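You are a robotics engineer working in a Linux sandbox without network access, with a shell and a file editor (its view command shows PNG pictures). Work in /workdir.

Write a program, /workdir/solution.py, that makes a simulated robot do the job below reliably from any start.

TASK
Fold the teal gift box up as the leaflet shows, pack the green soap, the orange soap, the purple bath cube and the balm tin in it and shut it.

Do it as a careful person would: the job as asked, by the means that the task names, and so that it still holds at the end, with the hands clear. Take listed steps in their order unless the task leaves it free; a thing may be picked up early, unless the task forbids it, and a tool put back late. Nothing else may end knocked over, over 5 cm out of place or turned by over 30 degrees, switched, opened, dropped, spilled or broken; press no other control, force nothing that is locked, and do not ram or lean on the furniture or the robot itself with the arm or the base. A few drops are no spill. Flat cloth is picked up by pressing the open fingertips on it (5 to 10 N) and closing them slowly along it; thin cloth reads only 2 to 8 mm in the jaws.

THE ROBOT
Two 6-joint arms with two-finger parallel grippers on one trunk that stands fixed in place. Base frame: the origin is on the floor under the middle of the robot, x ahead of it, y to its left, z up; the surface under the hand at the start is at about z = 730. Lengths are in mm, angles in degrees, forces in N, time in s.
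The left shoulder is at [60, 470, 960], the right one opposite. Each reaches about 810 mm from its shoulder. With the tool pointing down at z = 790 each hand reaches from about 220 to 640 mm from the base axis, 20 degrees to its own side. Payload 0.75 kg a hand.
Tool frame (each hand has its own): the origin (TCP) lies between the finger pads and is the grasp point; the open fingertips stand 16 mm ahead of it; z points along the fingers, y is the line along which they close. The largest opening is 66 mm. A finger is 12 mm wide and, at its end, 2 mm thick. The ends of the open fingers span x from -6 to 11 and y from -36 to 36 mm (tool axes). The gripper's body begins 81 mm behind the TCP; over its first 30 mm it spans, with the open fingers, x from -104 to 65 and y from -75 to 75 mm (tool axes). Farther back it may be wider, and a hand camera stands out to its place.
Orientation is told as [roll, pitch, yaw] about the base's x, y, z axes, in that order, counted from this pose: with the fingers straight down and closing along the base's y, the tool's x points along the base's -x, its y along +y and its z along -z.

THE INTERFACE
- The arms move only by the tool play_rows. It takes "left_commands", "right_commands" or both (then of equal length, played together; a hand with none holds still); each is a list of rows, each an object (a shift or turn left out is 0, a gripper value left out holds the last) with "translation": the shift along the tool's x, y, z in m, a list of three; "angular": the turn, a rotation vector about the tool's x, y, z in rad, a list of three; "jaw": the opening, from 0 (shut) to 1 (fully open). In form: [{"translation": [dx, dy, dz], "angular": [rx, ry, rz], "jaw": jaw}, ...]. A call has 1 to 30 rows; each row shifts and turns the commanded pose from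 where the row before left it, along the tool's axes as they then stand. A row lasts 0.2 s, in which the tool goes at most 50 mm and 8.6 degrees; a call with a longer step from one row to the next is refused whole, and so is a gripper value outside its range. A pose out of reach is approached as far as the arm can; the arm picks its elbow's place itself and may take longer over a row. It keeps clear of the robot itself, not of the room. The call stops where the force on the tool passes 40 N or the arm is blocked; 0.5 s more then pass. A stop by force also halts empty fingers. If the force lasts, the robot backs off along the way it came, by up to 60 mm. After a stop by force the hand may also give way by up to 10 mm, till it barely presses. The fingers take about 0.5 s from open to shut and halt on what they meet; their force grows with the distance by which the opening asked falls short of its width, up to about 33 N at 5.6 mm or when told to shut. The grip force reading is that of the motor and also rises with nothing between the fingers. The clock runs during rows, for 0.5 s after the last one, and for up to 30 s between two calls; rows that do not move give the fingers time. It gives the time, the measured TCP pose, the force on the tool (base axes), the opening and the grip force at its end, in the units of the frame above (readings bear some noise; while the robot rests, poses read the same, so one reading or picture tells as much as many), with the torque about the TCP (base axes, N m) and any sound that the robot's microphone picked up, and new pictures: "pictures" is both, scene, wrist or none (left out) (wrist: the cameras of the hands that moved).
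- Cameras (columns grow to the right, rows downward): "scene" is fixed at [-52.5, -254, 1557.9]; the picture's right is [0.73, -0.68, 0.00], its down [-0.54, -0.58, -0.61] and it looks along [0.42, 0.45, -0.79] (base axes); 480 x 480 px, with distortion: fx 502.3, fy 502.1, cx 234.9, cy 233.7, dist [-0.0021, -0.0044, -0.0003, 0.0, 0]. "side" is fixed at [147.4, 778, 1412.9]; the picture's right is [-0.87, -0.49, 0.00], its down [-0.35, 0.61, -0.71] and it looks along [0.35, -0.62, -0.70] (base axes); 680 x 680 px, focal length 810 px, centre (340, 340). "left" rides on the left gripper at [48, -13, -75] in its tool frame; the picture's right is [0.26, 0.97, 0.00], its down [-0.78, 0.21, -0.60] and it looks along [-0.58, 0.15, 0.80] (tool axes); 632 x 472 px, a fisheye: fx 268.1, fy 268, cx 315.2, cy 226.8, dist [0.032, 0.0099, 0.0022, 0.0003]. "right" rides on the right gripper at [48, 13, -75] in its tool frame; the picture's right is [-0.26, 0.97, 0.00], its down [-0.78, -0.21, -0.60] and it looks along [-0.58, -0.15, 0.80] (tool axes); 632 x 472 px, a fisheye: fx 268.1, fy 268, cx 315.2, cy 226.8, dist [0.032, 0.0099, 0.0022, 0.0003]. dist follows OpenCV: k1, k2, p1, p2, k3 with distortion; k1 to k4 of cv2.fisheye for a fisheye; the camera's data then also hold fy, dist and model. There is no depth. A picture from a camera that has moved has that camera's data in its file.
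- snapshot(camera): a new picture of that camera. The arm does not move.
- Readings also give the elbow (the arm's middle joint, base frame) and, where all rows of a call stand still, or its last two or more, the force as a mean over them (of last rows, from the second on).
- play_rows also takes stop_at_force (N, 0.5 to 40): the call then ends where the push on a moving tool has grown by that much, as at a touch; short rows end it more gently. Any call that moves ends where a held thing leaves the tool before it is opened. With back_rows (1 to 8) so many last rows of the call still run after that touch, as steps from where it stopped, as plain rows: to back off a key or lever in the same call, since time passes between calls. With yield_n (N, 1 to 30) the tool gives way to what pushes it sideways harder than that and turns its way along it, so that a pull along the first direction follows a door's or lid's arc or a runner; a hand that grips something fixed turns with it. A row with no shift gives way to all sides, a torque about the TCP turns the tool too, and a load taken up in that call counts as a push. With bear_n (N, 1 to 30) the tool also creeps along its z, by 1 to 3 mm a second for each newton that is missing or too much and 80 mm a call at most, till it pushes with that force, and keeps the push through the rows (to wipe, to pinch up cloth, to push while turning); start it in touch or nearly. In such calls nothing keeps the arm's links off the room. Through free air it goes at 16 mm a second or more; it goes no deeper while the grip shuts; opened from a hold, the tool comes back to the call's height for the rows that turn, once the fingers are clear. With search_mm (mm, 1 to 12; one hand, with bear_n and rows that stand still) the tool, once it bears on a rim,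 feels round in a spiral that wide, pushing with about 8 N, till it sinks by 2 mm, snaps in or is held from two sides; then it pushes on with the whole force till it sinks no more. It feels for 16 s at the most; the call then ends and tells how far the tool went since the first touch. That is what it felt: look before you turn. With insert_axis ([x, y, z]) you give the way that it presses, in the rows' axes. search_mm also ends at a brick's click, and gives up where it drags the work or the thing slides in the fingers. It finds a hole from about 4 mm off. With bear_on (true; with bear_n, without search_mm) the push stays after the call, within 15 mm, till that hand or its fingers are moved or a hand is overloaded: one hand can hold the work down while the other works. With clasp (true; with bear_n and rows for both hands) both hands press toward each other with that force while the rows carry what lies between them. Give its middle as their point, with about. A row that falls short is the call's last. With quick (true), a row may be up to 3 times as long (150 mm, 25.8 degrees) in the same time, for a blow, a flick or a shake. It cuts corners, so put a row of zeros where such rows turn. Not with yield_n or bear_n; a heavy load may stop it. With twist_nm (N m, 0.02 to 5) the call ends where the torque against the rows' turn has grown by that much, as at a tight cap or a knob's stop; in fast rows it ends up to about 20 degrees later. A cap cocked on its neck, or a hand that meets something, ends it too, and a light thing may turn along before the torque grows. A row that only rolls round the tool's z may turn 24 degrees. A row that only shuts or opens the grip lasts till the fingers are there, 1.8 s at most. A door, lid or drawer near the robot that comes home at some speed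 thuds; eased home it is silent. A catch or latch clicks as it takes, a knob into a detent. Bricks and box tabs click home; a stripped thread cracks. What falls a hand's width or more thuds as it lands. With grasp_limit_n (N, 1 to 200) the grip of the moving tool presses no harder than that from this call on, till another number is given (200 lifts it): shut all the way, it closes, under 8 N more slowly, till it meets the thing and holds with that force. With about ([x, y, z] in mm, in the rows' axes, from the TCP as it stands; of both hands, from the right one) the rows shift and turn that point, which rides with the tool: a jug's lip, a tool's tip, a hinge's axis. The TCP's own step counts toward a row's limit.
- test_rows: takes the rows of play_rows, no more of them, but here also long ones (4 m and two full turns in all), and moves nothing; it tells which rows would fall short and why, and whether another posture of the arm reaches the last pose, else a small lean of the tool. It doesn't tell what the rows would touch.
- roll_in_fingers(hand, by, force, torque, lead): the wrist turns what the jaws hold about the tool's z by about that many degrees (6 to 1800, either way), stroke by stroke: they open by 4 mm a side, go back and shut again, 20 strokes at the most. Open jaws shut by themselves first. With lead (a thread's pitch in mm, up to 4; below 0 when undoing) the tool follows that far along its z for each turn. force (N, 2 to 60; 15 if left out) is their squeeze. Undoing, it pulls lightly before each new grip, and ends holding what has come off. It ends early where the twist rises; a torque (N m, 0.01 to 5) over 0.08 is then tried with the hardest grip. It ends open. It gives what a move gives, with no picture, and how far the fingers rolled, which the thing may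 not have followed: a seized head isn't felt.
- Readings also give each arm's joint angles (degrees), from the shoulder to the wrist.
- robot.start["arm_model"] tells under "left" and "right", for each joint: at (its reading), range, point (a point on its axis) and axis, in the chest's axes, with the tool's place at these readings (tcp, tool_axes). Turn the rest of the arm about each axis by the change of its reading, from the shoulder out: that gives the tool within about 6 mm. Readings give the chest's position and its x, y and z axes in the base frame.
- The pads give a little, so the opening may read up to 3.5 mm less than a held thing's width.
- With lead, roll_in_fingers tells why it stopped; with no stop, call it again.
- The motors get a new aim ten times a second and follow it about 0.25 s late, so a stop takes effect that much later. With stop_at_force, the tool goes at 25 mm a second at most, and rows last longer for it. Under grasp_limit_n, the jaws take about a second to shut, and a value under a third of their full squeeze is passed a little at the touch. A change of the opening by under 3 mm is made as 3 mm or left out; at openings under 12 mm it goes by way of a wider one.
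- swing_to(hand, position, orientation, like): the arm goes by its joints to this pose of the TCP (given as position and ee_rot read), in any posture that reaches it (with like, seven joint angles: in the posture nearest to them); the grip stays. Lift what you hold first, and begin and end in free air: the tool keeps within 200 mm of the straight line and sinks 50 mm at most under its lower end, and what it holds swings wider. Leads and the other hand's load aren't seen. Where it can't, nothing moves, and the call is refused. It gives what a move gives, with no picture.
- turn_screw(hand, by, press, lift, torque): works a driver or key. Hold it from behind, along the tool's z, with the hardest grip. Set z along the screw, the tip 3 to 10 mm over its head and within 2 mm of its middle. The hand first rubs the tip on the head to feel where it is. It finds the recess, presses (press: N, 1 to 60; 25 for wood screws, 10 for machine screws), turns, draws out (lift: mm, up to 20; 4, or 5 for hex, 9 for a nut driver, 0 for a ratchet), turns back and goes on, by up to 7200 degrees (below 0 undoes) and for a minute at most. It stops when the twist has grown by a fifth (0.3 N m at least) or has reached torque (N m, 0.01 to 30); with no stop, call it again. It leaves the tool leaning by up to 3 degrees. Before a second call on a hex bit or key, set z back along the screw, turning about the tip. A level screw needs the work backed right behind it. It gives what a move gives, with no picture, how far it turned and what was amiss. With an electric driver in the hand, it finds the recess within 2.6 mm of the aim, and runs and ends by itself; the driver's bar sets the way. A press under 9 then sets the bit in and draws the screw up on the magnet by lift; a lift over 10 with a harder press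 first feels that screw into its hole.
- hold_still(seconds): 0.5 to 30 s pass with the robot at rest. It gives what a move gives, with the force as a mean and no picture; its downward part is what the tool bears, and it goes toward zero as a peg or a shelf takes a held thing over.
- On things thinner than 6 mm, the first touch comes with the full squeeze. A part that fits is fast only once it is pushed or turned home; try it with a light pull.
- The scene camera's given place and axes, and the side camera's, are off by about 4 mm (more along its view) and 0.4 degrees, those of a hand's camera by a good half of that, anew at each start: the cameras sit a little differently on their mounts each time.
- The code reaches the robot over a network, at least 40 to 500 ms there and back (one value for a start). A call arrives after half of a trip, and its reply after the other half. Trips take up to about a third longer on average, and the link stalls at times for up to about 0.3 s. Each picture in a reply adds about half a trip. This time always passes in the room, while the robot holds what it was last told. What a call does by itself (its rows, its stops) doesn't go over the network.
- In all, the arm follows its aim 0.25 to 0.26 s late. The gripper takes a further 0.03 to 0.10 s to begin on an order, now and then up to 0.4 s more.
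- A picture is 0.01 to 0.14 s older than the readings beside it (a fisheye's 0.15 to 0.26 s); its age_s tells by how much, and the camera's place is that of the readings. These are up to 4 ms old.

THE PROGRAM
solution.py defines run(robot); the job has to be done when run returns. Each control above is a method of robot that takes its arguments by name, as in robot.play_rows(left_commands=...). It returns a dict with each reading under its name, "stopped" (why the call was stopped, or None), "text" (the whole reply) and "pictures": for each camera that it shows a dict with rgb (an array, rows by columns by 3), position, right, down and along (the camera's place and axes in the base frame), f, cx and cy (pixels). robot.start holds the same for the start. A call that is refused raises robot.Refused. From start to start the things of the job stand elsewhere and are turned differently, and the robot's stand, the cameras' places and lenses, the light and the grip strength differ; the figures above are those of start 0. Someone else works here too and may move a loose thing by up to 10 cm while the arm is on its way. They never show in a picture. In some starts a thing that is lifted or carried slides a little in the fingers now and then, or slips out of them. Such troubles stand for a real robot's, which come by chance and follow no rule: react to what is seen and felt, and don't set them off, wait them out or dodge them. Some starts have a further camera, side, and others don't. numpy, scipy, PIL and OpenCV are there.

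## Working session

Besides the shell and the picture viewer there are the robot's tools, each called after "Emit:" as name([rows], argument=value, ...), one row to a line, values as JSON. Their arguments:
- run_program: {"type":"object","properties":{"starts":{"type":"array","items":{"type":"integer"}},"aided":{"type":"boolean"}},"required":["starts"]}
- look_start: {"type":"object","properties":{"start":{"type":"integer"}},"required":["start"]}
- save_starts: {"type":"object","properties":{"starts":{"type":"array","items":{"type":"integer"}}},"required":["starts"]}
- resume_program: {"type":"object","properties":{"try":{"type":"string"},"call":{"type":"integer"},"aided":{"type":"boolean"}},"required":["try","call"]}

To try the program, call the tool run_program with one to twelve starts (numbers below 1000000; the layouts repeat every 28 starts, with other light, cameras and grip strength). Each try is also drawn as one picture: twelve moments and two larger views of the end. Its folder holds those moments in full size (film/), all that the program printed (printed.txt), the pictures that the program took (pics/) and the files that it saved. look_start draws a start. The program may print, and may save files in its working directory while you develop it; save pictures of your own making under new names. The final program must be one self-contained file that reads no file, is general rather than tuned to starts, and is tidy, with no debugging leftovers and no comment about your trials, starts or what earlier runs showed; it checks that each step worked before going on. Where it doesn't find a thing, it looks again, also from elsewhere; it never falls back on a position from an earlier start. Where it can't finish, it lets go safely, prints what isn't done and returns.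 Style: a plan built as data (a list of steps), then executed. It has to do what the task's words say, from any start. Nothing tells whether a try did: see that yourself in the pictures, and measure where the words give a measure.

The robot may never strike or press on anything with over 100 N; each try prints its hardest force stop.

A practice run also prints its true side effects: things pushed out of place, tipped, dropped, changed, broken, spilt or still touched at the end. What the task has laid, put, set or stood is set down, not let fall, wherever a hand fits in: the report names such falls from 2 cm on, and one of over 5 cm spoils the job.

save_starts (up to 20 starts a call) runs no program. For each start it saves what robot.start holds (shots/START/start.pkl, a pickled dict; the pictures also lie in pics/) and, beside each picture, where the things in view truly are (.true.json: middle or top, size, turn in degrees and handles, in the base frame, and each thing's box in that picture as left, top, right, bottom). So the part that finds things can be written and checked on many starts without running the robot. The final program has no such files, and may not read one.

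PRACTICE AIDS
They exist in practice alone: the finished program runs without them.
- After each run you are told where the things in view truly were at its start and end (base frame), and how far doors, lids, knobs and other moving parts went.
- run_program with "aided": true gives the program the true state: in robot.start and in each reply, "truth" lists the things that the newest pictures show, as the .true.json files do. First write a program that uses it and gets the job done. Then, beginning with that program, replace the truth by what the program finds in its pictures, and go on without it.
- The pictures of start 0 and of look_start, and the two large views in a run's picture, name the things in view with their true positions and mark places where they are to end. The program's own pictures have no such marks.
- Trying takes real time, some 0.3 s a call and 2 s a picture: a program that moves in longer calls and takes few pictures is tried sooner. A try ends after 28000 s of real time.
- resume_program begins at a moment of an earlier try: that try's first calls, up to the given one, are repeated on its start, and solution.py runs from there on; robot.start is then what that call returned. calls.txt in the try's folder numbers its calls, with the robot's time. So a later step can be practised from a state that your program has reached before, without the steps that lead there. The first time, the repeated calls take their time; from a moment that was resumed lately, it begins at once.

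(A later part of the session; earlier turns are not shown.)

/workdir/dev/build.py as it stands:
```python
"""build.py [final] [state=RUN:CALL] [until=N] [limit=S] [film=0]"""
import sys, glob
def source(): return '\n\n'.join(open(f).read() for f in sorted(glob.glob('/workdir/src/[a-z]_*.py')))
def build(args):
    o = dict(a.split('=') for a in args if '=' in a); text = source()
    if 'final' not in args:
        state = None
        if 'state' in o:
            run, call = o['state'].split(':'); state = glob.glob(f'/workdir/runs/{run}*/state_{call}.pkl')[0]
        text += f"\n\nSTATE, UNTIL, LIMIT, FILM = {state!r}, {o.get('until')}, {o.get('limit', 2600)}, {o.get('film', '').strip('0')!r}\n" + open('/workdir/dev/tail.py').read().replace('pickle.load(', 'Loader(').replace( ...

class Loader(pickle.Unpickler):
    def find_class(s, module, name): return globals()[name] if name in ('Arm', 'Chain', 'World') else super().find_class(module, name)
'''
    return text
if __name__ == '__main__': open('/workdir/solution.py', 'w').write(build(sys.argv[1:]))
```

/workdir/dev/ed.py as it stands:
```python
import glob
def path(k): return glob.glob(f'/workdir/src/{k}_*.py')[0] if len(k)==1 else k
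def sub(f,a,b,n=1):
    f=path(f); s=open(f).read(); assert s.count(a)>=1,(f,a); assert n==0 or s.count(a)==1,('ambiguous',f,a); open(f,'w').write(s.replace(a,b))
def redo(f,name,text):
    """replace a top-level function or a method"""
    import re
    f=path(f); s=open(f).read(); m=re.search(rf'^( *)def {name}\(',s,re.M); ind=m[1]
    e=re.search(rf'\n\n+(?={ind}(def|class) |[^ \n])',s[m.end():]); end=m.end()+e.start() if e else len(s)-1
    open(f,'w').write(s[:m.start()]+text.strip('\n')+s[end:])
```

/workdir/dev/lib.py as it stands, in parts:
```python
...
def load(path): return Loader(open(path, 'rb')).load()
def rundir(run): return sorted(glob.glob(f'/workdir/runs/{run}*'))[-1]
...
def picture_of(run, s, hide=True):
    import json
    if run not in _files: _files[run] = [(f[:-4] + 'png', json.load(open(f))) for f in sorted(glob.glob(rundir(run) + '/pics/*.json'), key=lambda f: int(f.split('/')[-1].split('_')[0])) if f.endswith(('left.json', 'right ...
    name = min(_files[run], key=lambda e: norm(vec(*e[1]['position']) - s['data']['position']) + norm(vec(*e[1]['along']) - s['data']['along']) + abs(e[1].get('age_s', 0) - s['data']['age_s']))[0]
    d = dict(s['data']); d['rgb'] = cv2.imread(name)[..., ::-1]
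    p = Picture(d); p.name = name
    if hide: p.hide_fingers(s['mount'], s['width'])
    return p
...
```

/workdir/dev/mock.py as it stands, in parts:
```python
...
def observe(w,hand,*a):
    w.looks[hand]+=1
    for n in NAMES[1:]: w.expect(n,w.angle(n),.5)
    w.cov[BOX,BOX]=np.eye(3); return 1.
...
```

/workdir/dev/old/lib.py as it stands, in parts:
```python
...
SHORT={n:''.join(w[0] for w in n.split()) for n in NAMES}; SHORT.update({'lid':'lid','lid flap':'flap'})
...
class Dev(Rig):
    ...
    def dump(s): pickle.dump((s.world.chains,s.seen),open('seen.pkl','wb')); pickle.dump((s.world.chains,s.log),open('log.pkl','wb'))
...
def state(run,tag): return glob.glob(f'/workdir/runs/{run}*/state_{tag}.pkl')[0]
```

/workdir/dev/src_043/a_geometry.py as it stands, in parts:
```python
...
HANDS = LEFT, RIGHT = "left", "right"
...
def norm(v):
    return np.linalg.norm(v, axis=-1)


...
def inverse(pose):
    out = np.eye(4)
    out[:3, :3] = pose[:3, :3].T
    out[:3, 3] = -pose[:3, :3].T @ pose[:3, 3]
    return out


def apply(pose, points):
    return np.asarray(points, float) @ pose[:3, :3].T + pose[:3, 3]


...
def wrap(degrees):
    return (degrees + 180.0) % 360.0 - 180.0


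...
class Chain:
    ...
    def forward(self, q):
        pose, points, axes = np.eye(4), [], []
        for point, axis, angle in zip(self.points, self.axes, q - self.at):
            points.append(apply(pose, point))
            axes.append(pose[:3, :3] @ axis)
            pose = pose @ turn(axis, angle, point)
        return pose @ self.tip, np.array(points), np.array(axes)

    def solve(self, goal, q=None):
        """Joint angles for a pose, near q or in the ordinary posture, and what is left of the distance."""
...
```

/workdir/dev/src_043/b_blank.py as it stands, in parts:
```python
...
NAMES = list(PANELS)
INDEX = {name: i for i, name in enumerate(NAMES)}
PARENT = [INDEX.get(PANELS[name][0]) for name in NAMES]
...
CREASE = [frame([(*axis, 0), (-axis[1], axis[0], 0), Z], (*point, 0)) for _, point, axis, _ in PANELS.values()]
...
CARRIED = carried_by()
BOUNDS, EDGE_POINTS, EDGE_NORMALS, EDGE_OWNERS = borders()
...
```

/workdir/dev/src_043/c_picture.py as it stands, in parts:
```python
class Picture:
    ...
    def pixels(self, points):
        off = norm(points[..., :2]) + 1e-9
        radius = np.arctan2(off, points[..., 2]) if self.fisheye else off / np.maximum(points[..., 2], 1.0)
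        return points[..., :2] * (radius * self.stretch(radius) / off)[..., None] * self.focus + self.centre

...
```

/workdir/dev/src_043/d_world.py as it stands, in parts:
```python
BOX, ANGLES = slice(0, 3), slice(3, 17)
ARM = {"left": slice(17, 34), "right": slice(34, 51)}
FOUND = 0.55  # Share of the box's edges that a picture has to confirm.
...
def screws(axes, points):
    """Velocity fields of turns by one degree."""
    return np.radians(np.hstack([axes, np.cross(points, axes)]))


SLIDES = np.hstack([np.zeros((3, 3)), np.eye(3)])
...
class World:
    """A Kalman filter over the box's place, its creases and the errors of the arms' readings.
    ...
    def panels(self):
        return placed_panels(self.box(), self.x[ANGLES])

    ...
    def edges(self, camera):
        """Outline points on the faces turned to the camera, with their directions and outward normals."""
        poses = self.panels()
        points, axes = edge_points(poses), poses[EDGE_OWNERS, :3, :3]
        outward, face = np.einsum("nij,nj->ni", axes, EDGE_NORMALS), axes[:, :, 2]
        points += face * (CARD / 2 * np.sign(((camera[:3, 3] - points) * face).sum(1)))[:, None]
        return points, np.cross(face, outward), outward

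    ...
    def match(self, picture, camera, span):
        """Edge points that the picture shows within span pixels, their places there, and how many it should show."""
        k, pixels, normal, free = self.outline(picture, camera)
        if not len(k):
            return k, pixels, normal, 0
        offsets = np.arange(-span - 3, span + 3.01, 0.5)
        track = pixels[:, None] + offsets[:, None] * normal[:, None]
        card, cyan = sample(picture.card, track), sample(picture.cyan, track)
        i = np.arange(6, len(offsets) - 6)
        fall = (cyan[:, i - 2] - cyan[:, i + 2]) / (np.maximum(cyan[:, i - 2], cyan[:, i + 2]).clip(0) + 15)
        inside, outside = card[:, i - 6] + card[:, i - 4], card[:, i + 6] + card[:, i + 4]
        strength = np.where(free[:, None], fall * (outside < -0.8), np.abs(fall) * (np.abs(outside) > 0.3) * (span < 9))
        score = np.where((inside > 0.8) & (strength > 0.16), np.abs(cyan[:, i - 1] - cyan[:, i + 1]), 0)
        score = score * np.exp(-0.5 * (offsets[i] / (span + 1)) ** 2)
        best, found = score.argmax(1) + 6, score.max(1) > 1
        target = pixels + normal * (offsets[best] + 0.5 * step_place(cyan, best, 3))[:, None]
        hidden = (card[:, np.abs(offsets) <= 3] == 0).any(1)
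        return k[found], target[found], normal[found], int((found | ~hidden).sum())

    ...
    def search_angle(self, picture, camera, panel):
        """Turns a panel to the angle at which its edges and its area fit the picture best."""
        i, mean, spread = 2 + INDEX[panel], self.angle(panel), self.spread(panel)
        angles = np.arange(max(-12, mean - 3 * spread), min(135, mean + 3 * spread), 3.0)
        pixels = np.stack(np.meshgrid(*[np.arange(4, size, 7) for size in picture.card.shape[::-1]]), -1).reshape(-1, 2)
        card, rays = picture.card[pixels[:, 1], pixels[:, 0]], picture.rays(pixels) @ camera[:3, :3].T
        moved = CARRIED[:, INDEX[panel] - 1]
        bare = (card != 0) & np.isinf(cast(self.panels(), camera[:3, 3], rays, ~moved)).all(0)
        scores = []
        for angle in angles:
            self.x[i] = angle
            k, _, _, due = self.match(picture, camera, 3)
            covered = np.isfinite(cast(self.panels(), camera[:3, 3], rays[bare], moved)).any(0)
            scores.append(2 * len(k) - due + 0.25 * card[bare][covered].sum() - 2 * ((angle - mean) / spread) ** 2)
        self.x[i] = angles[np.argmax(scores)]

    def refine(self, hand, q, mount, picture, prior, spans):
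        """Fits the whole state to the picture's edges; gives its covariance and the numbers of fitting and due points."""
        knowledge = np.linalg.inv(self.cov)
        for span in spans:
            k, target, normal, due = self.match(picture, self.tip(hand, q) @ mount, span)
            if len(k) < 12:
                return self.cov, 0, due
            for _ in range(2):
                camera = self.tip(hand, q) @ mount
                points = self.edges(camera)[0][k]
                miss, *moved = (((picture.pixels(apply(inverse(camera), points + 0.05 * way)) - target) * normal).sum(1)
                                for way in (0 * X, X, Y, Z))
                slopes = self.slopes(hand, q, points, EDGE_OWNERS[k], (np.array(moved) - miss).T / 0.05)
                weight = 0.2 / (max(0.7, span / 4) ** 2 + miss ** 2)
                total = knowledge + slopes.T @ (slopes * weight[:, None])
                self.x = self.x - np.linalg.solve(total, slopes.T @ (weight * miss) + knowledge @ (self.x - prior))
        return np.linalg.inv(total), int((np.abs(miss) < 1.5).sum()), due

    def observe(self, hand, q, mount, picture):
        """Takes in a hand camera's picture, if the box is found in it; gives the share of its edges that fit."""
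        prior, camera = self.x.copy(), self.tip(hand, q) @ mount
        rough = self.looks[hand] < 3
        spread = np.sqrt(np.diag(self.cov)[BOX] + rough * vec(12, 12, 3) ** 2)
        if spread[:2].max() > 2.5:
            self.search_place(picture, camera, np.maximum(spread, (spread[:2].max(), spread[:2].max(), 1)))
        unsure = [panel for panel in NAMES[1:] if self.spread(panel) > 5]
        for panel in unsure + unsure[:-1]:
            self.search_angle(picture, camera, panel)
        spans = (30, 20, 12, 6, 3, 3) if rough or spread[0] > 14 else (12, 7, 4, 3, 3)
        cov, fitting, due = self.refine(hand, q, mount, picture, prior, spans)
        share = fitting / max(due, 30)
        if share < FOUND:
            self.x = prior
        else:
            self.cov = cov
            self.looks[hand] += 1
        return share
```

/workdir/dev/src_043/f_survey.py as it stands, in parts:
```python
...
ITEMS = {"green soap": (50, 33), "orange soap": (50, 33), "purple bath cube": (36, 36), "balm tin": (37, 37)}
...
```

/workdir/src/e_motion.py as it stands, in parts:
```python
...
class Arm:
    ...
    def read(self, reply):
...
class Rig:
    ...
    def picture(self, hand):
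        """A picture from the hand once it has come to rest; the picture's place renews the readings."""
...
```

View /tmp/m0.png

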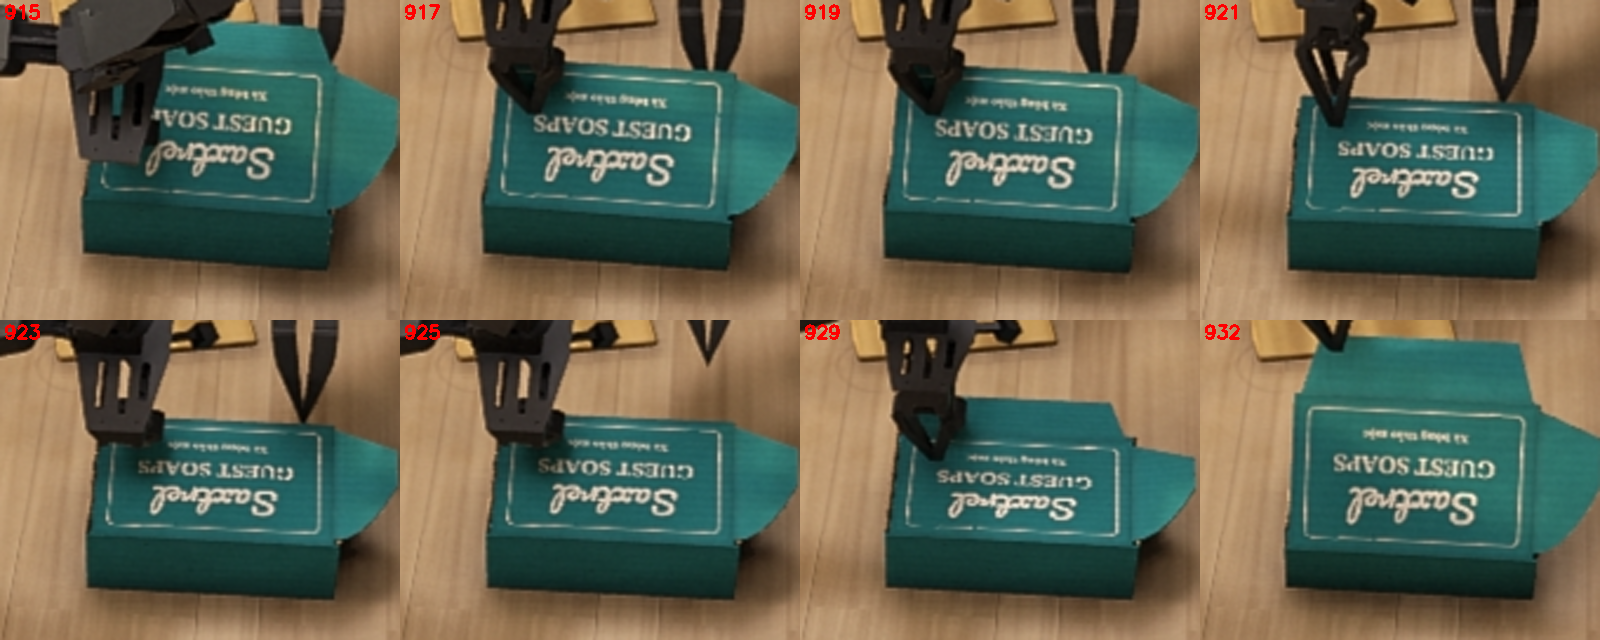

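```bash
cd /workdir; for s in 1 2 3 4 5 6 7 8 13 25; do echo "== $s"; cat runs/043_start$s/printed.txt | cut -c1-150 | head -12; done; grep -n "slipped out" runs/043_start*/trace.txt | cut -c1-120
```

```text
== 1
stand up the left side: the box isn't found
stand up the left side: the box isn't found
Not done: stand up the left side; turn in three ears; turn in the last ear; roll the front wall over and lock it; stand up the right lid wing; stand u
== 2
roll the front wall over and lock it: the inner wall wasn't caught
roll the front wall over and lock it: the right hand is held off its place
roll the front wall over and lock it: the left hand is held off its place
roll the front wall over and lock it: the inner wall wasn't caught
roll the front wall over and lock it: the box doesn't stay where it is put
roll the front wall over and lock it: the box doesn't stay where it is put
erve
    self.search_angle(picture, camera, panel)
    ~~~~~~~~~~~~~~~~~^^^^^^^^^^^^^^^^^^^^^^^^
  File "solution.py", line 547, in search_angle
    self.x[i] = angles[np.argmax(scores)]
                       ~~~~~~~~~^^^^^^^^
== 3
pack the balm tin: the balm tin isn't in the jaws
shut the lid: the box isn't found
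shut the lid: a pose is out of the left arm's reach
shut the lid: the box isn't found
Not done: shut the lid
== 4
turn in three ears: the left hand is held off its place
pack the purple bath cube: the purple bath cube has slipped out
pack the green soap: the green soap isn't found
pack the green soap: the green soap isn't found
pack the green soap: the green soap isn't found
pack the green soap: the green soap isn't found
pack the green soap: the green soap isn't found
pack the green soap: the green soap isn't found
pack the green soap: the green soap isn't found
Not done: pack the green soap; shut the lid
== 5
roll the front wall over and lock it: the left hand is held off its place
pack the green soap: a finger has landed on the green soap
pack the green soap: the green soap isn't where it was
shut the lid: the box isn't found
shut the lid: the box isn't found
Not done: shut the lid
== 6
 1857, in execute
    finished = carry_out(rig, *step)
  File "solution.py", line 1842, in carry_out
    stroke(rig, *arguments)
    ~~~~~~^^^^^^^^^^^^^^^^^
  File "solution.py", line 1968, in wrapped
    try: stroke(rig, *a)
         ~~~~~~^^^^^^^^^
  File "solution.py", line 1171, in survey
    views = rig.fixed_views()
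  File "solution.py", line 846, in fixed_views
    pictures = [Picture(self.call("snapshot", camera=name)["pictures"][name]) for name in self.fixed_cameras]
== 7
 1857, in execute
    finished = carry_out(rig, *step)
  File "solution.py", line 1842, in carry_out
    stroke(rig, *arguments)
    ~~~~~~^^^^^^^^^^^^^^^^^
  File "solution.py", line 1968, in wrapped
    try: stroke(rig, *a)
         ~~~~~~^^^^^^^^^
  File "solution.py", line 1171, in survey
    views = rig.fixed_views()
  File "solution.py", line 846, in fixed_views
    pictures = [Picture(self.call("snapshot", camera=name)["pictures"][name]) for name in self.fixed_cameras]
== 8
nd) and hand == LEFT and not rig.arms[RIGHT].push.any():
           ~~~~~~~~^^^^^^
  File "solution.py", line 1945, in look
    arm, w = s.arms[hand], s.world; picture = s.picture(hand); before = w.x[:3].copy()
                                              ~~~~~~~~~^^^^^^
  File "solution.py", line 1939, in picture
    p = Rig.picture(s, hand); a = s.arms[hand]
  File "solution.py", line 836, in picture
    picture = Picture(self.call("snapshot", camera=hand)["pictures"][hand])
                      ~~~~~~~~~^^^^^^^^^^^^^^^^^^^^^^^^^
  File "solution.py", line 1926, in call
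    if l.get('pictures'): s.take(l); s.shot = list(l['pictures'].values())[0]
== 13
stand up the right side: the jaws didn't shut on the card
roll the front wall over and lock it: the inner wall wasn't caught
roll the front wall over and lock it: the left hand is held off its place
roll the front wall over and lock it: the right hand is held off its place
raise the back wall: the left hand is held off its place
pack the balm tin: the balm tin has slipped out
pack the balm tin: the left hand is held off its place
pack the purple bath cube: the purple bath cube has slipped out
pack the purple bath cube: the left hand is held off its place
pack the purple bath cube: a pose is out of the left arm's reach
pack the purple bath cube: a pose is out of the left arm's reach
pack the purple bath cube: the left hand is held off its place
== 25
pack the balm tin: neither arm can take the balm tin to the box
pack the balm tin: neither arm can take the balm tin to the box
pack the balm tin: neither arm can take the balm tin to the box
pack the balm tin: neither arm can take the balm tin to the box
pack the balm tin: neither arm can take the balm tin to the box
pack the balm tin: neither arm can take the balm tin to the box
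pack the balm tin: neither arm can take the balm tin to the box
Not done: pack the balm tin; pack the purple bath cube; pack the orange soap; pack the green soap; shut the lid
runs/043_start13/trace.txt:802:779 t1506 FAILED Failed('the balm tin has slipped out') ['pack:1789']
runs/043_start13/trace.txt:853:837 t1639 FAILED Failed('the purple bath cube has slipped out') ['pack:1789']
runs/043_start4/trace.txt:669:661 t1448 FAILED Failed('the purple bath cube has slipped out') ['pack:1789']
```

```bash
cd /workdir; python3 dev/tr.py 043_4 648 664 | cut -c1-170; echo; python3 dev/tr.py 043_13 768 781 | cut -c1-170; for s in 6 7 8; do tail -3 runs/043_start$s/printed.txt | cut -c1-200; done
```

```text
648 R locate>hover>tr 14 [157 -253 167][0 0 -2] e[-2 0 -2] F[-19 -15 -5] w65.9
650 R take>tr 16 [192 -254 70][0 31 -74] e[0 1 1] F[5 2 4] w65.9
652 R take:1760 1 [192 -256 54][0 31 -73] e[1 0 1] F[6 2 4] w49.9
653 R take>settle 4 [190 -257 31][-1 31 -74] e[-1 -1 -2] F[-12 -5 4] w49.9
654 R take>settle 3 [190 -256 31][0 31 -74] e[-1 -1 -2] F[-8 -3 3] w49.9
655 R take>settle 3 [192 -255 31][0 31 -73] e[1 0 -3] F[1 0 2] w49.9
656 R take>settle 3 [191 -255 30][0 31 -73] e[0 0 -4] F[4 1 0] w49.9
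657 R take:1762 10 [192 -254 9][0 31 -73] e[1 1 5] F[-13 -6 4] w49.9
658 R take:1767 2 [188 -257 8][-1 30 -74] e[-3 -1 -4] F[19 8 -7] w49.9
659 R take:1768 6 [187 -258 8][-1 30 -74] e[-4 -2 -3] F[12 5 0] w35.5
660 R travel:821 15 [168 -202 63][-1 28 -77] e[199 -238 -8] F[-3 -1 0] w20.7 !! r4 held thing left
661 R travel:821 13 [-29 34 76][1 31 -89] e[2 -2 4] F[-10 -18 3] w0.0
661 FAILED Failed('the purple bath cube has slipped out') ['pack:1789']
662 R let_go:1832 3 [-29 34 76][1 31 -89] e[0 1 0] F[2 3 -1] w17.9
663 R let_go>withdraw 6 [-28 20 150][1 30 -90] e[1 -1 -9] F[-2 -2 -6] w17.9
664 R park>tr 18 [-41 -410 197][1 0 -1] e[-4 0 -3] F[8 6 -1] w65.5

768 R park>tr 11 [-33 -416 203][0 0 0] e[0 0 3] F[8 7 2] w65.9
769 L take>tr 26 [-1 -156 66][0 -1 90] e[0 4 -1] F[-10 18 1] w65.9
771 L take:1760 1 [2 -161 54][-1 0 90] e[4 0 3] F[1 -2 3] w51.0
772 L take>settle 4 [2 -161 34][-1 0 90] e[4 0 3] F[1 -2 4] w51.0
773 L take>settle 3 [0 -161 31][0 1 90] e[2 0 0] F[1 0 3] w51.0
774 L take>settle 3 [-2 -161 31][0 0 90] e[0 0 0] F[1 -3 4] w51.0
775 L take:1762 10 [-1 -162 6][0 1 90] e[1 -1 5] F[-6 10 7] w51.1
776 L take:1767 2 [-3 -159 6][0 0 90] e[-1 2 -4] F[10 -18 -6] w51.0
777 L take:1768 6 [-4 -158 6][0 0 90] e[-2 3 -3] F[6 -10 -1] w35.8
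778 L travel:821 30 [6 -147 68][0 0 75] e[-25 -180 -1] F[-3 5 -1] w10.2 !! r6 held thing left
779 L travel:821 27 [32 32 68][0 0 -90] e[1 0 -1] F[-1 0 2] w0.0
779 FAILED Failed('the balm tin has slipped out') ['pack:1789']
780 L let_go:1832 3 [32 33 67][0 0 -90] e[0 1 0] F[-5 4 0] w18.1
781 L let_go>withdraw 7 [32 35 152][0 0 -90] e[0 3 -7] F[0 2 -6] w18.1
                                                           ~^^^^^^^
KeyError: 'yaw'

                                                           ~^^^^^^^
KeyError: 'yaw'

                                                           ~^^^^^^^
KeyError: 'yaw'
```

```bash
cd /workdir; python3 dev/tr.py 043_4 | tail -22 | cut -c1-170; ls runs/043_start4/pics | grep png | sort -n | tail -48 | tr '\n' ' '; python3 - <<'E'
import sys; sys.path.insert(0,'dev')
exec(open('dev/lib.py').read())
ch,seen=load(rundir('043_start4')+'/seen.pkl')
last={}
for s in seen:
    for k in ITEMS:
        if k in s['fresh'] and s['fresh'][k]!=last.get(k): last[k]=s['fresh'][k]; print(s['call'],k,last[k])
E
```

```text
607 ## balm tin | bw=36 @338 118 1
627 ## balm tin | @340 121 1
644 ## purple bath cube | @338 121 1
661 FAILED Failed('the purple bath cube has slipped out') ['pack:1789']
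666 ## purple bath cube | @339 119 2
688 ## orange soap | lid=4 @339 118 1
709 ## orange soap | @339 121 1
726 ## green soap | @338 119 1
735 FAILED Failed("the green soap isn't found") ['pack:1779', 'locate:1748']
738 ## green soap | @339 118 1
747 FAILED Failed("the green soap isn't found") ['pack:1779', 'locate:1748']
750 ## green soap | @339 118 1
759 FAILED Failed("the green soap isn't found") ['pack:1779', 'locate:1748']
762 ## green soap | @339 118 1
771 FAILED Failed("the green soap isn't found") ['pack:1779', 'locate:1748']
774 ## green soap | @339 118 1
783 FAILED Failed("the green soap isn't found") ['pack:1779', 'locate:1748']
786 ## green soap | @339 118 1
795 FAILED Failed("the green soap isn't found") ['pack:1779', 'locate:1748']
798 ## green soap | @339 119 1
807 FAILED Failed("the green soap isn't found") ['pack:1779', 'locate:1748']
810 ## end @339 118 1
751_side.png 753_right.png 755_right.png 770_right.png 773_left.png 788_left.png 790_scene.png 791_side.png 793_right.png 795_right.png 797_right.png 800_left.png 802_scene.png 803_side.png 805_right.png 807_right.png 809_right.png 812_left.png 814_scene.png 815_side.png 817_right.png 819_right.png 821_right.png 824_left.png 826_scene.png 827_side.png 829_right.png 831_right.png 833_right.png 836_left.png 838_scene.png 839_side.png 841_right.png 843_right.png 845_right.png 848_left.png 850_scene.png 851_side.png 853_right.png 855_right.png 857_right.png 860_left.png 862_scene.png 863_side.png 865_right.png 867_right.png 869_right.png 872_left.png 6 green soap ([445.0, -151.0, 747.0], 15.0, 0)
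6 orange soap ([545.0, -216.0, 747.0], 8.0, 0)
6 purple bath cube ([529.0, -134.0, 747.0], 17.0, 0)
6 balm tin ([461.0, -233.0, 747.0], 11.0, 0)
627 orange soap ([545.0, -217.0, 747.0], 8.0, 0)
627 balm tin ([300.0, 102.0, 741.0], 72.0, 0)
644 balm tin ([362.0, 152.0, 741.0], 73.0, 0)
666 green soap ([444.0, -151.0, 747.0], 15.0, 0)
666 purple bath cube ([523.0, -134.0, 747.0], 18.0, 0)
688 orange soap ([544.0, -217.0, 747.0], 8.0, 0)
688 purple bath cube ([299.0, 150.0, 741.0], 2.0, 0)
688 balm tin ([362.0, 151.0, 741.0], 73.0, 0)
709 orange soap ([301.0, 113.0, 751.0], 91.0, 25)
709 purple bath cube ([299.0, 152.0, 741.0], 2.0, 0)
709 balm tin ([362.0, 152.0, 741.0], 73.0, 0)
726 orange soap ([364.0, 93.0, 741.0], 90.0, 0)
726 purple bath cube ([291.0, 156.0, 741.0], -6.0, 0)
726 balm tin ([362.0, 150.0, 741.0], 73.0, 0)
```

```bash
cd /workdir; python3 - <<'E'
import cv2,numpy as np
d='runs/043_start4/pics/'
a=[cv2.resize(cv2.imread(d+n),(640,480)) for n in ('862_scene.png','863_side.png','865_right.png','867_right.png')]
cv2.imwrite('/tmp/m0.png',np.vstack([np.hstack(a[:2]),np.hstack(a[2:])]))
E
```

```text
(no output)
```

View /tmp/m0.png

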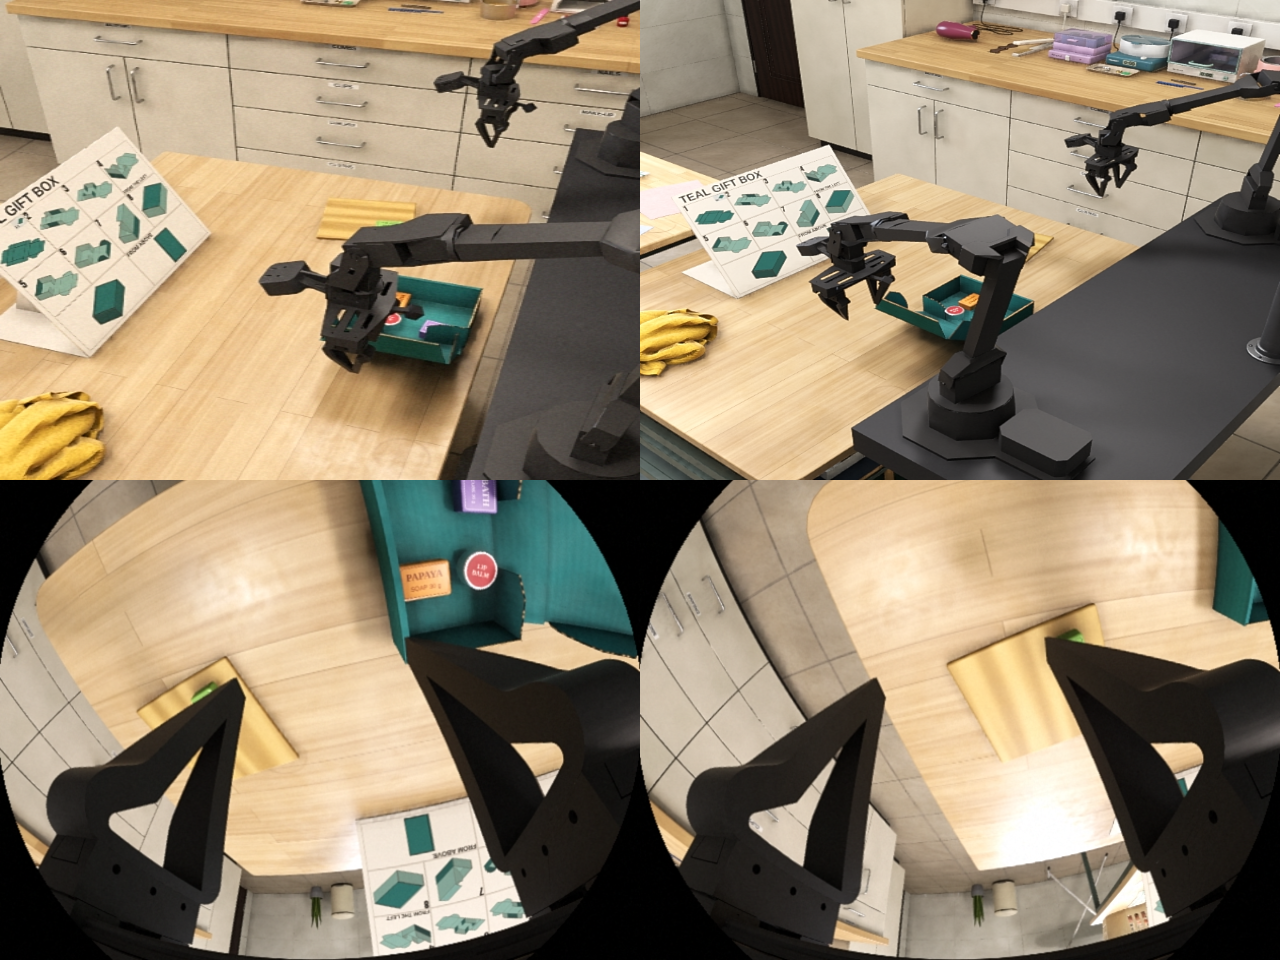

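```bash
cd /workdir; python3 dev/tr.py 043_4 689 726 | cut -c1-150; ls runs/043_start4/pics | grep png | sort -n | awk -F_ '$1>725 && $1<790' | tr '\n' ' '
```

```text
691 R locate>hover>tr 22 [167 -321 165][1 1 -1] e[-5 1 -5] F[16 9 0] w65.9
693 R take>tr 11 [210 -333 67][1 -21 11] e[-3 3 -2] F[3 2 4] w65.9
695 R take:1760 1 [205 -338 52][1 -21 7] e[-3 2 -1] F[4 2 4] w47.2
696 R take>settle 5 [205 -337 31][1 -21 7] e[-3 2 -2] F[3 1 3] w47.2
697 R take>settle 3 [204 -339 29][0 -21 8] e[-4 0 -4] F[-1 -1 4] w47.2
698 R take>settle 3 [204 -339 29][0 -21 8] e[-4 0 -4] F[-6 -3 1] w47.2
699 R take>settle 3 [204 -339 29][0 -21 8] e[-3 0 -4] F[-5 -3 2] w47.2
700 R take:1762 10 [208 -338 7][0 -22 8] e[1 1 4] F[-12 -7 8] w46.8
701 R take:1767 2 [206 -338 9][0 -21 8] e[-2 2 -2] F[9 4 -7] w47.2
702 R take:1768 6 [206 -338 10][0 -21 7] e[-2 1 -1] F[12 5 0] w32.4
703 R travel:821 18 [-31 -8 68][0 -21 90] e[0 -1 -3] F[-8 -18 1] w32.4
704 R pack:1790 7 [-31 -6 29][0 -22 90] e[0 2 1] F[3 4 4] w32.4
705 R pack:1792 9 [-30 -4 13][0 -22 90] e[1 4 10] F[-9 -18 13] w32.4
706 R release 2 [-31 -3 14][0 -22 90] e[0 5 10] F[3 5 0] w44.5
707 R pack:1794 5 [-31 -11 60][0 -20 90] e[0 -3 -10] F[-1 -2 -6] w44.5
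708 R release 2 [-31 -11 61][0 -20 90] e[0 -3 -10] F[6 8 1] w65.9
709 look r pack:1797 0.87 @339 121 1 moved[0.5 2.8 0.1] err[7.5 3. 0.4]
709 ## pack the orange soap | @339 121 1
710 R park>tr 17 [-42 -409 202][1 -1 -1] e[-2 0 3] F[9 7 0] w65.9
711 L take>tr 21 [-29 24 64][0 1 -88] e[1 1 -3] F[3 -2 4] w65.9
713 L take:1760 2 [-33 12 49][0 1 -80] e[2 4 -2] F[-6 9 2] w47.2
714 L take>settle 5 [-33 11 23][0 1 -80] e[3 2 -2] F[0 -1 4] w47.2
715 L take>settle 3 [-33 10 22][0 1 -79] e[2 2 -3] F[4 -4 2] w47.2
716 L take>settle 3 [-36 11 21][0 1 -79] e[0 2 -4] F[3 -3 0] w47.2
717 L take>settle 3 [-36 11 21][0 1 -79] e[-1 2 -4] F[3 -4 0] w47.2
718 L take:1762 8 [-36 10 3][0 1 -80] e[-1 1 0] F[-2 3 4] w47.2
719 L take:1768 6 [-36 9 2][0 1 -79] e[-1 1 -1] F[-3 4 3] w30.4
720 L travel:821 8 [31 -10 65][0 1 -90] e[0 1 -3] F[-5 5 3] w30.8
721 L pack:1790 7 [32 -10 25][0 1 -90] e[1 0 -2] F[2 -3 3] w30.8
722 L pack:1792 9 [32 -11 2][0 1 -90] e[1 0 0] F[2 -2 6] w30.8
723 L release 2 [32 -11 1][0 1 -90] e[1 0 -1] F[1 -2 3] w43.7
724 L pack:1794 5 [31 -10 62][0 1 -90] e[0 0 -7] F[-3 2 -6] w43.7
725 L release 2 [31 -11 64][0 1 -90] e[0 0 -5] F[1 -1 -6] w65.5
726 look l pack:1797 0.95 @338 119 1 moved[-1.3 -2. -0.1] err[6.1 2. 0.3]
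726 ## pack the green soap | @338 119 1
727_left.png 729_scene.png 730_side.png 732_right.png 734_right.png 749_right.png 750_scene.png 751_side.png 753_right.png 755_right.png 770_right.png 773_left.png 788_left.png 
```

```bash
cd /workdir; cp -r src dev/src_050; python3 - <<'E'
import sys; sys.path.insert(0,'dev')
from ed import *
redo('d','slopes','''
    def misses(self, hand, q, mount, picture, k, target, normal):
        """How far edge points lie from their targets in the picture, and how that changes with the state."""
        camera, poses = self.tip(hand, q) @ mount, self.panels()
        points = self.edges(camera)[0][k]
        miss, *moved = (((picture.pixels(apply(inverse(camera), points + 0.05 * way)) - target) * normal).sum(1)
                        for way in (0 * X, X, Y, Z))
        gradient = (np.array(moved) - miss).T / 0.05
        creases = np.array([poses[PARENT[i]] @ CREASE[i] for i in range(1, len(NAMES))])
        tip, joints, axes = self.chains[hand].forward(q)
        wrench = np.hstack([np.cross(points, gradient), gradient])
        slopes = np.zeros((len(points), len(self.x)))
        slopes[:, BOX] = wrench @ np.vstack([SLIDES[:2], screws(Z, poses[0, :3, 3])]).T
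        slopes[:, ANGLES] = wrench @ screws(creases[:, :3, 0], creases[:, :3, 3]).T * CARRIED[EDGE_OWNERS[k]]
        slopes[:, ARM[hand]] = -wrench @ np.vstack([screws(axes, joints), SLIDES, screws(np.eye(3)[:2], joints[1]),
                                                    SLIDES, screws(np.eye(3), tip[:3, 3])]).T
        return miss, slopes
''')
sub('d','''        """Edge points that the picture shows within span pixels, their places there, and how many it should show."""''',
 '''        """Edge points that the picture shows within span pixels, their places there, and the points that it should show."""''')
sub('d','''            return k, pixels, normal, 0
''','''            return k, pixels, normal, k
''')
sub('d','int((found | ~hidden).sum())','k[found | free & ~hidden]')
sub('d','2 * len(k) - due +','2 * len(k) - len(due) +')
sub('d','''        angles = np.arange(max(-12, mean - 3 * spread), min(135, mean + 3 * spread), 3.0)''','''        angles = np.arange(np.clip(mean - 3 * spread, -12, 120), np.clip(mean + 3 * spread, 3, 135), 3.0)''')
redo('d','refine','''
    def refine(self, hand, q, mount, picture, prior, spans):
        """Fits the whole state to the picture's edges; gives its covariance, the points that fit and those that should."""
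        knowledge = np.linalg.inv(self.cov)
        for span in spans:
            k, target, normal, due = self.match(picture, self.tip(hand, q) @ mount, span)
            if len(k) < 12:
                return self.cov, k[:0], due
            for _ in range(2):
                miss, slopes = self.misses(hand, q, mount, picture, k, target, normal)
                weight = 0.2 / (max(0.7, span / 4) ** 2 + miss ** 2)
                total = knowledge + slopes.T @ (slopes * weight[:, None])
                self.x = self.x - np.linalg.solve(total, slopes.T @ (weight * miss) + knowledge @ (self.x - prior))
        return np.linalg.inv(total), k[np.abs(miss) < 1.5], due
''')
sub('d','''        share = fitting / max(due, 30)
''','''        share = len(fitting) / max(len(due), 30)
        self.last = fitting, due
''')
E
cat > /tmp/ev.py <<'E'
import sys; sys.path.insert(0,'/workdir/dev')
exec(open('/workdir/dev/lib.py').read())
out=[]
for run in sys.argv[2:]:
    ch,seen=load(rundir(run)+'/seen.pkl')
    for s in seen:
        if 'share' not in s or 'box' not in s['fresh']: continue
        w=World(ch); w.x=s['x'].copy(); w.cov=s['cov'].copy(); w.looks=dict(s['looks'])
        p=picture_of(run,s); keep=FOUND; FOUND=-1
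        try: sh=w.observe(s['hand'],s['q'],s['mount'],p)
        except Exception as e: print(run,s['call'],e); continue
        finally: FOUND=keep
        fit,due=w.last
        out.append(dict(run=run,call=s['call'],hand=s['hand'],where=s['where'],old=s['share'],new=sh,x=w.x.copy(),sp=np.sqrt(np.diag(w.cov)),true=s['true'],fresh=s['fresh'],
            fit=np.bincount(EDGE_OWNERS[fit],minlength=15),due=np.bincount(EDGE_OWNERS[due],minlength=15)))
pickle.dump(out,open(sys.argv[1],'wb'))
E
export OMP_NUM_THREADS=1; time ( python3 /tmp/ev.py /tmp/e1.pkl 043_start1 043_start2 043_start3 043_start25 & sleep 2; python3 /tmp/ev.py /tmp/e2.pkl 043_start4 043_start5 043_start13; wait )
```

```text
real	3m4.691s
user	5m10.250s
sys	0m7.241s
```

```bash
cd /workdir; cat > /tmp/an.py <<'E'
import sys; sys.path.insert(0,'/workdir/dev')
exec(open('/workdir/dev/lib.py').read())
D=pickle.load(open('/tmp/e1.pkl','rb'))+pickle.load(open('/tmp/e2.pkl','rb'))
print(len(D))
for d in D:
    c,yaw,tilt=d['fresh']['box']; e=d['x'][:3]-(c[0],c[1],yaw); e[2]=wrap(e[2]); d['e']=e; d['tilt']=tilt
for run in set(d['run'] for d in D):
    m=np.median([d['e'] for d in D if d['run']==run],0)
    for d in D:
        if d['run']==run: d['bad']=norm((d['e']-m)*(1,1,2))>9 or d['tilt']>3
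bins=[0,.4,.5,.55,.6,.65,.7,.75,.8,.9,1.01]
for h in HANDS:
  for bad in (0,1):
    print(h,'bad' if bad else 'ok ','old',np.histogram([d['old'] for d in D if d['hand']==h and d['bad']==bad],bins)[0],'new',np.histogram([d['new'] for d in D if d['hand']==h and d['bad']==bad],bins)[0])
print([(d['run'][9:],d['call'],d['hand'][0],round(d['new'],2),d['e'].round().tolist(),int(d['tilt'])) for d in D if d['bad'] and d['new']>.58])
# per panel
rows=[]
for d in D:
    if d['bad'] or d['new']<.6: continue
    err=np.array([abs(d['true'].get(n,0)-d['x'][2+INDEX[n]]) for n in NAMES[1:]]); fresh=np.array([n in d['fresh'] for n in NAMES[1:]])
    for i,n in enumerate(NAMES[1:],1):
        if d['due'][i]>=6 and fresh[i-1] and n!='wall top':
            chain=err[CARRIED[i]]; rows.append((n,d['hand'],d['due'][i],d['fit'][i]/d['due'][i],chain.max(),err[i-1],d['run'][9:],d['call']))
for h in HANDS:
  for lo,hi in((0,4),(4,8),(8,15),(15,200)):
    for least in (6,10): print(h,lo,hi,least,np.histogram([r[3] for r in rows if r[1]==h and lo<=r[4]<hi and r[2]>=least],[0,.1,.2,.3,.4,.5,.7,1.01])[0])
import collections
print(collections.Counter((r[0],r[1][0]) for r in rows if r[4]<4 and r[3]<.3 and r[2]>=8))
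print([(SHORT[r[0]],r[1][0],int(r[2]),round(float(r[3]),1),int(r[4]),r[6],r[7]) for r in rows if r[4]>15][:50])
E
python3 /tmp/an.py
```

```text
944
left ok  old [  0   6   3   2  12  55  90  42 107 438] new [  0   1   5   3   6  11  17  33 147 532]
left bad old [15  7  3  1  2  1  2  0  0 60] new [12  5  6  2  1  2  1  0  2 60]
right ok  old [ 0  9  8  8  5 15 14 22 11  4] new [ 0  0  1  2  2  3  7 13 39 29]
right bad old [2 0 0 0 0 0 0 0 0 0] new [2 0 0 0 0 0 0 0 0 0]
[('2', 6, 'l', 1.0, [-5.0, -18.0, -1.0], 0), ('2', 8, 'l', 0.98, [-5.0, -16.0, -2.0], 0), ('2', 10, 'l', 1.0, [-6.0, -16.0, -2.0], 0), ('2', 12, 'l', 0.99, [-7.0, -16.0, -2.0], 0), ('2', 15, 'l', 0.96, [-7.0, -16.0, -2.0], 0), ('2', 26, 'l', 0.99, [-5.0, -16.0, -2.0], 0), ('2', 28, 'l', 0.99, [-7.0, -15.0, -2.0], 0), ('2', 31, 'l', 0.97, [-6.0, -15.0, -2.0], 0), ('2', 41, 'l', 0.99, [-5.0, -16.0, -2.0], 0), ('2', 43, 'l', 0.97, [-7.0, -15.0, -2.0], 0), ('2', 46, 'l', 0.97, [-7.0, -15.0, -2.0], 0), ('2', 56, 'l', 0.97, [-5.0, -16.0, -1.0], 0), ('2', 58, 'l', 0.97, [-6.0, -15.0, -2.0], 0), ('2', 61, 'l', 0.98, [-6.0, -15.0, -2.0], 0), ('2', 71, 'l', 0.99, [-4.0, -16.0, -1.0], 0), ('2', 73, 'l', 0.98, [-6.0, -15.0, -1.0], 0), ('2', 76, 'l', 1.0, [-6.0, -15.0, -1.0], 0), ('2', 84, 'l', 0.98, [-6.0, -14.0, -1.0], 0), ('2', 86, 'l', 0.98, [-7.0, -14.0, -1.0], 0), ('2', 89, 'l', 0.98, [-7.0, -14.0, -1.0], 0), ('2', 101, 'l', 0.98, [-6.0, -15.0, -1.0], 0), ('2', 103, 'l', 0.96, [-8.0, -15.0, -1.0], 0), ('2', 106, 'l', 0.94, [-7.0, -15.0, -1.0], 0), ('2', 118, 'l', 0.98, [-7.0, -15.0, -2.0], 0), ('2', 120, 'l', 0.99, [-8.0, -15.0, -1.0], 0), ('2', 123, 'l', 0.98, [-8.0, -15.0, -1.0], 0), ('2', 132, 'l', 0.98, [-5.0, -16.0, -2.0], 0), ('2', 134, 'l', 0.9, [-6.0, -16.0, -2.0], 0), ('2', 143, 'l', 0.98, [-7.0, -12.0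, -1.0], 0), ('3', 775, 'l', 0.7, [-7.0, 42.0, 90.0], 0), ('3', 819, 'l', 0.61, [-23.0, -34.0, 90.0], 0), ('25', 6, 'l', 1.0, [-5.0, -18.0, -1.0], 0), ('25', 8, 'l', 0.98, [-5.0, -16.0, -2.0], 0), ('25', 10, 'l', 1.0, [-6.0, -16.0, -2.0], 0), ('25', 12, 'l', 0.99, [-7.0, -16.0, -2.0], 0), ('25', 15, 'l', 0.96, [-7.0, -16.0, -2.0], 0), ('25', 26, 'l', 0.99, [-5.0, -16.0, -2.0], 0), ('25', 28, 'l', 0.99, [-7.0, -15.0, -2.0], 0), ('25', 31, 'l', 0.97, [-6.0, -15.0, -2.0], 0), ('25', 41, 'l', 0.99, [-5.0, -16.0, -2.0], 0), ('25', 43, 'l', 0.97, [-7.0, -15.0, -2.0], 0), ('25', 46, 'l', 0.97, [-7.0, -15.0, -2.0], 0), ('25', 56, 'l', 0.97, [-5.0, -16.0, -1.0], 0), ('25', 58, 'l', 0.97, [-6.0, -15.0, -2.0], 0), ('25', 61, 'l', 0.98, [-6.0, -15.0, -2.0], 0), ('25', 71, 'l', 0.99, [-4.0, -16.0, -1.0], 0), ('25', 73, 'l', 0.98, [-6.0, -15.0, -1.0], 0), ('25', 76, 'l', 1.0, [-6.0, -15.0, -1.0], 0), ('25', 84, 'l', 0.98, [-6.0, -14.0, -1.0], 0), ('25', 86, 'l', 0.98, [-7.0, -14.0, -1.0], 0), ('25', 89, 'l', 0.98, [-7.0, -14.0, -1.0], 0), ('25', 101, 'l', 0.98, [-6.0, -15.0, -1.0], 0), ('25', 103, 'l', 0.96, [-8.0, -15.0, -1.0], 0), ('25', 106, 'l', 0.94, [-7.0, -15.0, -1.0], 0), ('25', 118, 'l', 0.98, [-7.0, -15.0, -2.0], 0), ('25', 120, 'l', 0.99, [-8.0, -15.0, -1.0], 0), ('25', 123, 'l', 0.98, [-8.0, -15.0, -1.0], 0), ('25', 132, 'l', 0.98, [-5.0, -16.0, -2.0], 0), ('25', 134, 'l', 0.9, [-6.0, -16.0, -2.0], 0), ('25', 143, 'l', 0.98, [-7.0, -12.0, -1.0], 0), ('4', 15, 'l', 0.97, [-1.0, -5.0, -1.0], 0), ('4', 27, 'l', 0.99, [0.0, -7.0, -1.0], 0), ('4', 29, 'l', 0.98, [0.0, -7.0, -1.0], 0), ('4', 32, 'l', 0.99, [0.0, -7.0, -1.0], 0), ('4', 346, 'l', 0.75, [10.0, 1.0, 1.0], 4), ('5', 454, 'l', 0.65, [1.0, -7.0, 0.0], 4), ('5', 918, 'l', 0.59, [12.0, -28.0, 91.0], 0)]
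left 0 4 6 [  24   16   26   25   62  219 2943]
left 0 4 10 [  13   11   17   21   51  182 2497]
left 4 8 6 [ 1  0  0  2  4 23 48]
left 4 8 10 [ 0  0  0  1  1 13 43]
left 8 15 6 [ 2  0  0  2  2  2 20]
left 8 15 10 [ 0  0  0  2  2  2 16]
left 15 200 6 [ 2  0  0  0  0  2 18]
left 15 200 10 [ 2  0  0  0  0  2 16]
right 0 4 6 [ 14   9   5   7  26  66 329]
right 0 4 10 [  2   4   2   3  25  56 283]
right 4 8 6 [1 0 1 1 1 0 1]
right 4 8 10 [0 0 1 0 1 0 1]
right 8 15 6 [0 0 0 0 1 0 0]
right 8 15 10 [0 0 0 0 1 0 0]
right 15 200 6 [1 1 0 0 0 2 2]
right 15 200 10 [1 1 0 0 0 2 2]
Counter({('right front ear', 'l'): 18, ('left front ear', 'l'): 7, ('inner wall', 'l'): 6, ('left back ear', 'r'): 5, ('left side', 'l'): 5, ('back wall', 'l'): 4, ('right back ear', 'l'): 4, ('left front ear', 'r'): 3, ('right front ear', 'r'): 3, ('right side', 'l'): 3, ('front wall', 'l'): 2, ('lid flap', 'r'): 2, ('front wall', 'r'): 1, ('lid flap', 'l'): 1, ('right lid wing', 'l'): 1, ('lid', 'r'): 1})
[('iw', 'r', 37, 0.5, 22, '1', 521), ('iw', 'l', 49, 0.8, 23, '1', 534), ('iw', 'l', 16, 0.6, 23, '1', 536), ('iw', 'r', 59, 0.8, 23, '1', 545), ('flap', 'l', 40, 1.0, 37, '1', 762), ('rlw', 'l', 23, 1.0, 37, '1', 762), ('flap', 'l', 43, 0.9, 39, '2', 696), ('rlw', 'l', 16, 1.0, 39, '2', 696), ('llw', 'l', 28, 0.1, 73, '3', 500), ('llw', 'l', 6, 0.8, 86, '3', 515), ('lid', 'l', 6, 0.8, 36, '3', 577), ('flap', 'l', 46, 1.0, 36, '3', 577), ('rlw', 'l', 19, 1.0, 36, '3', 577), ('llw', 'r', 27, 0.1, 87, '3', 736), ('flap', 'l', 43, 0.9, 39, '25', 696), ('rlw', 'l', 16, 1.0, 39, '25', 696), ('flap', 'l', 42, 1.0, 35, '4', 607), ('rlw', 'l', 20, 0.9, 35, '4', 607), ('llw', 'l', 27, 0.0, 83, '5', 568), ('flap', 'l', 41, 1.0, 37, '5', 669), ('rlw', 'l', 17, 0.9, 37, '5', 669), ('llw', 'r', 21, 0.0, 96, '5', 876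), ('iw', 'r', 37, 0.5, 22, '13', 521), ('iw', 'l', 49, 0.8, 23, '13', 534), ('iw', 'l', 16, 0.6, 23, '13', 536), ('iw', 'r', 59, 0.8, 23, '13', 545), ('flap', 'l', 40, 1.0, 37, '13', 762), ('rlw', 'l', 23, 1.0, 37, '13', 762)]
```

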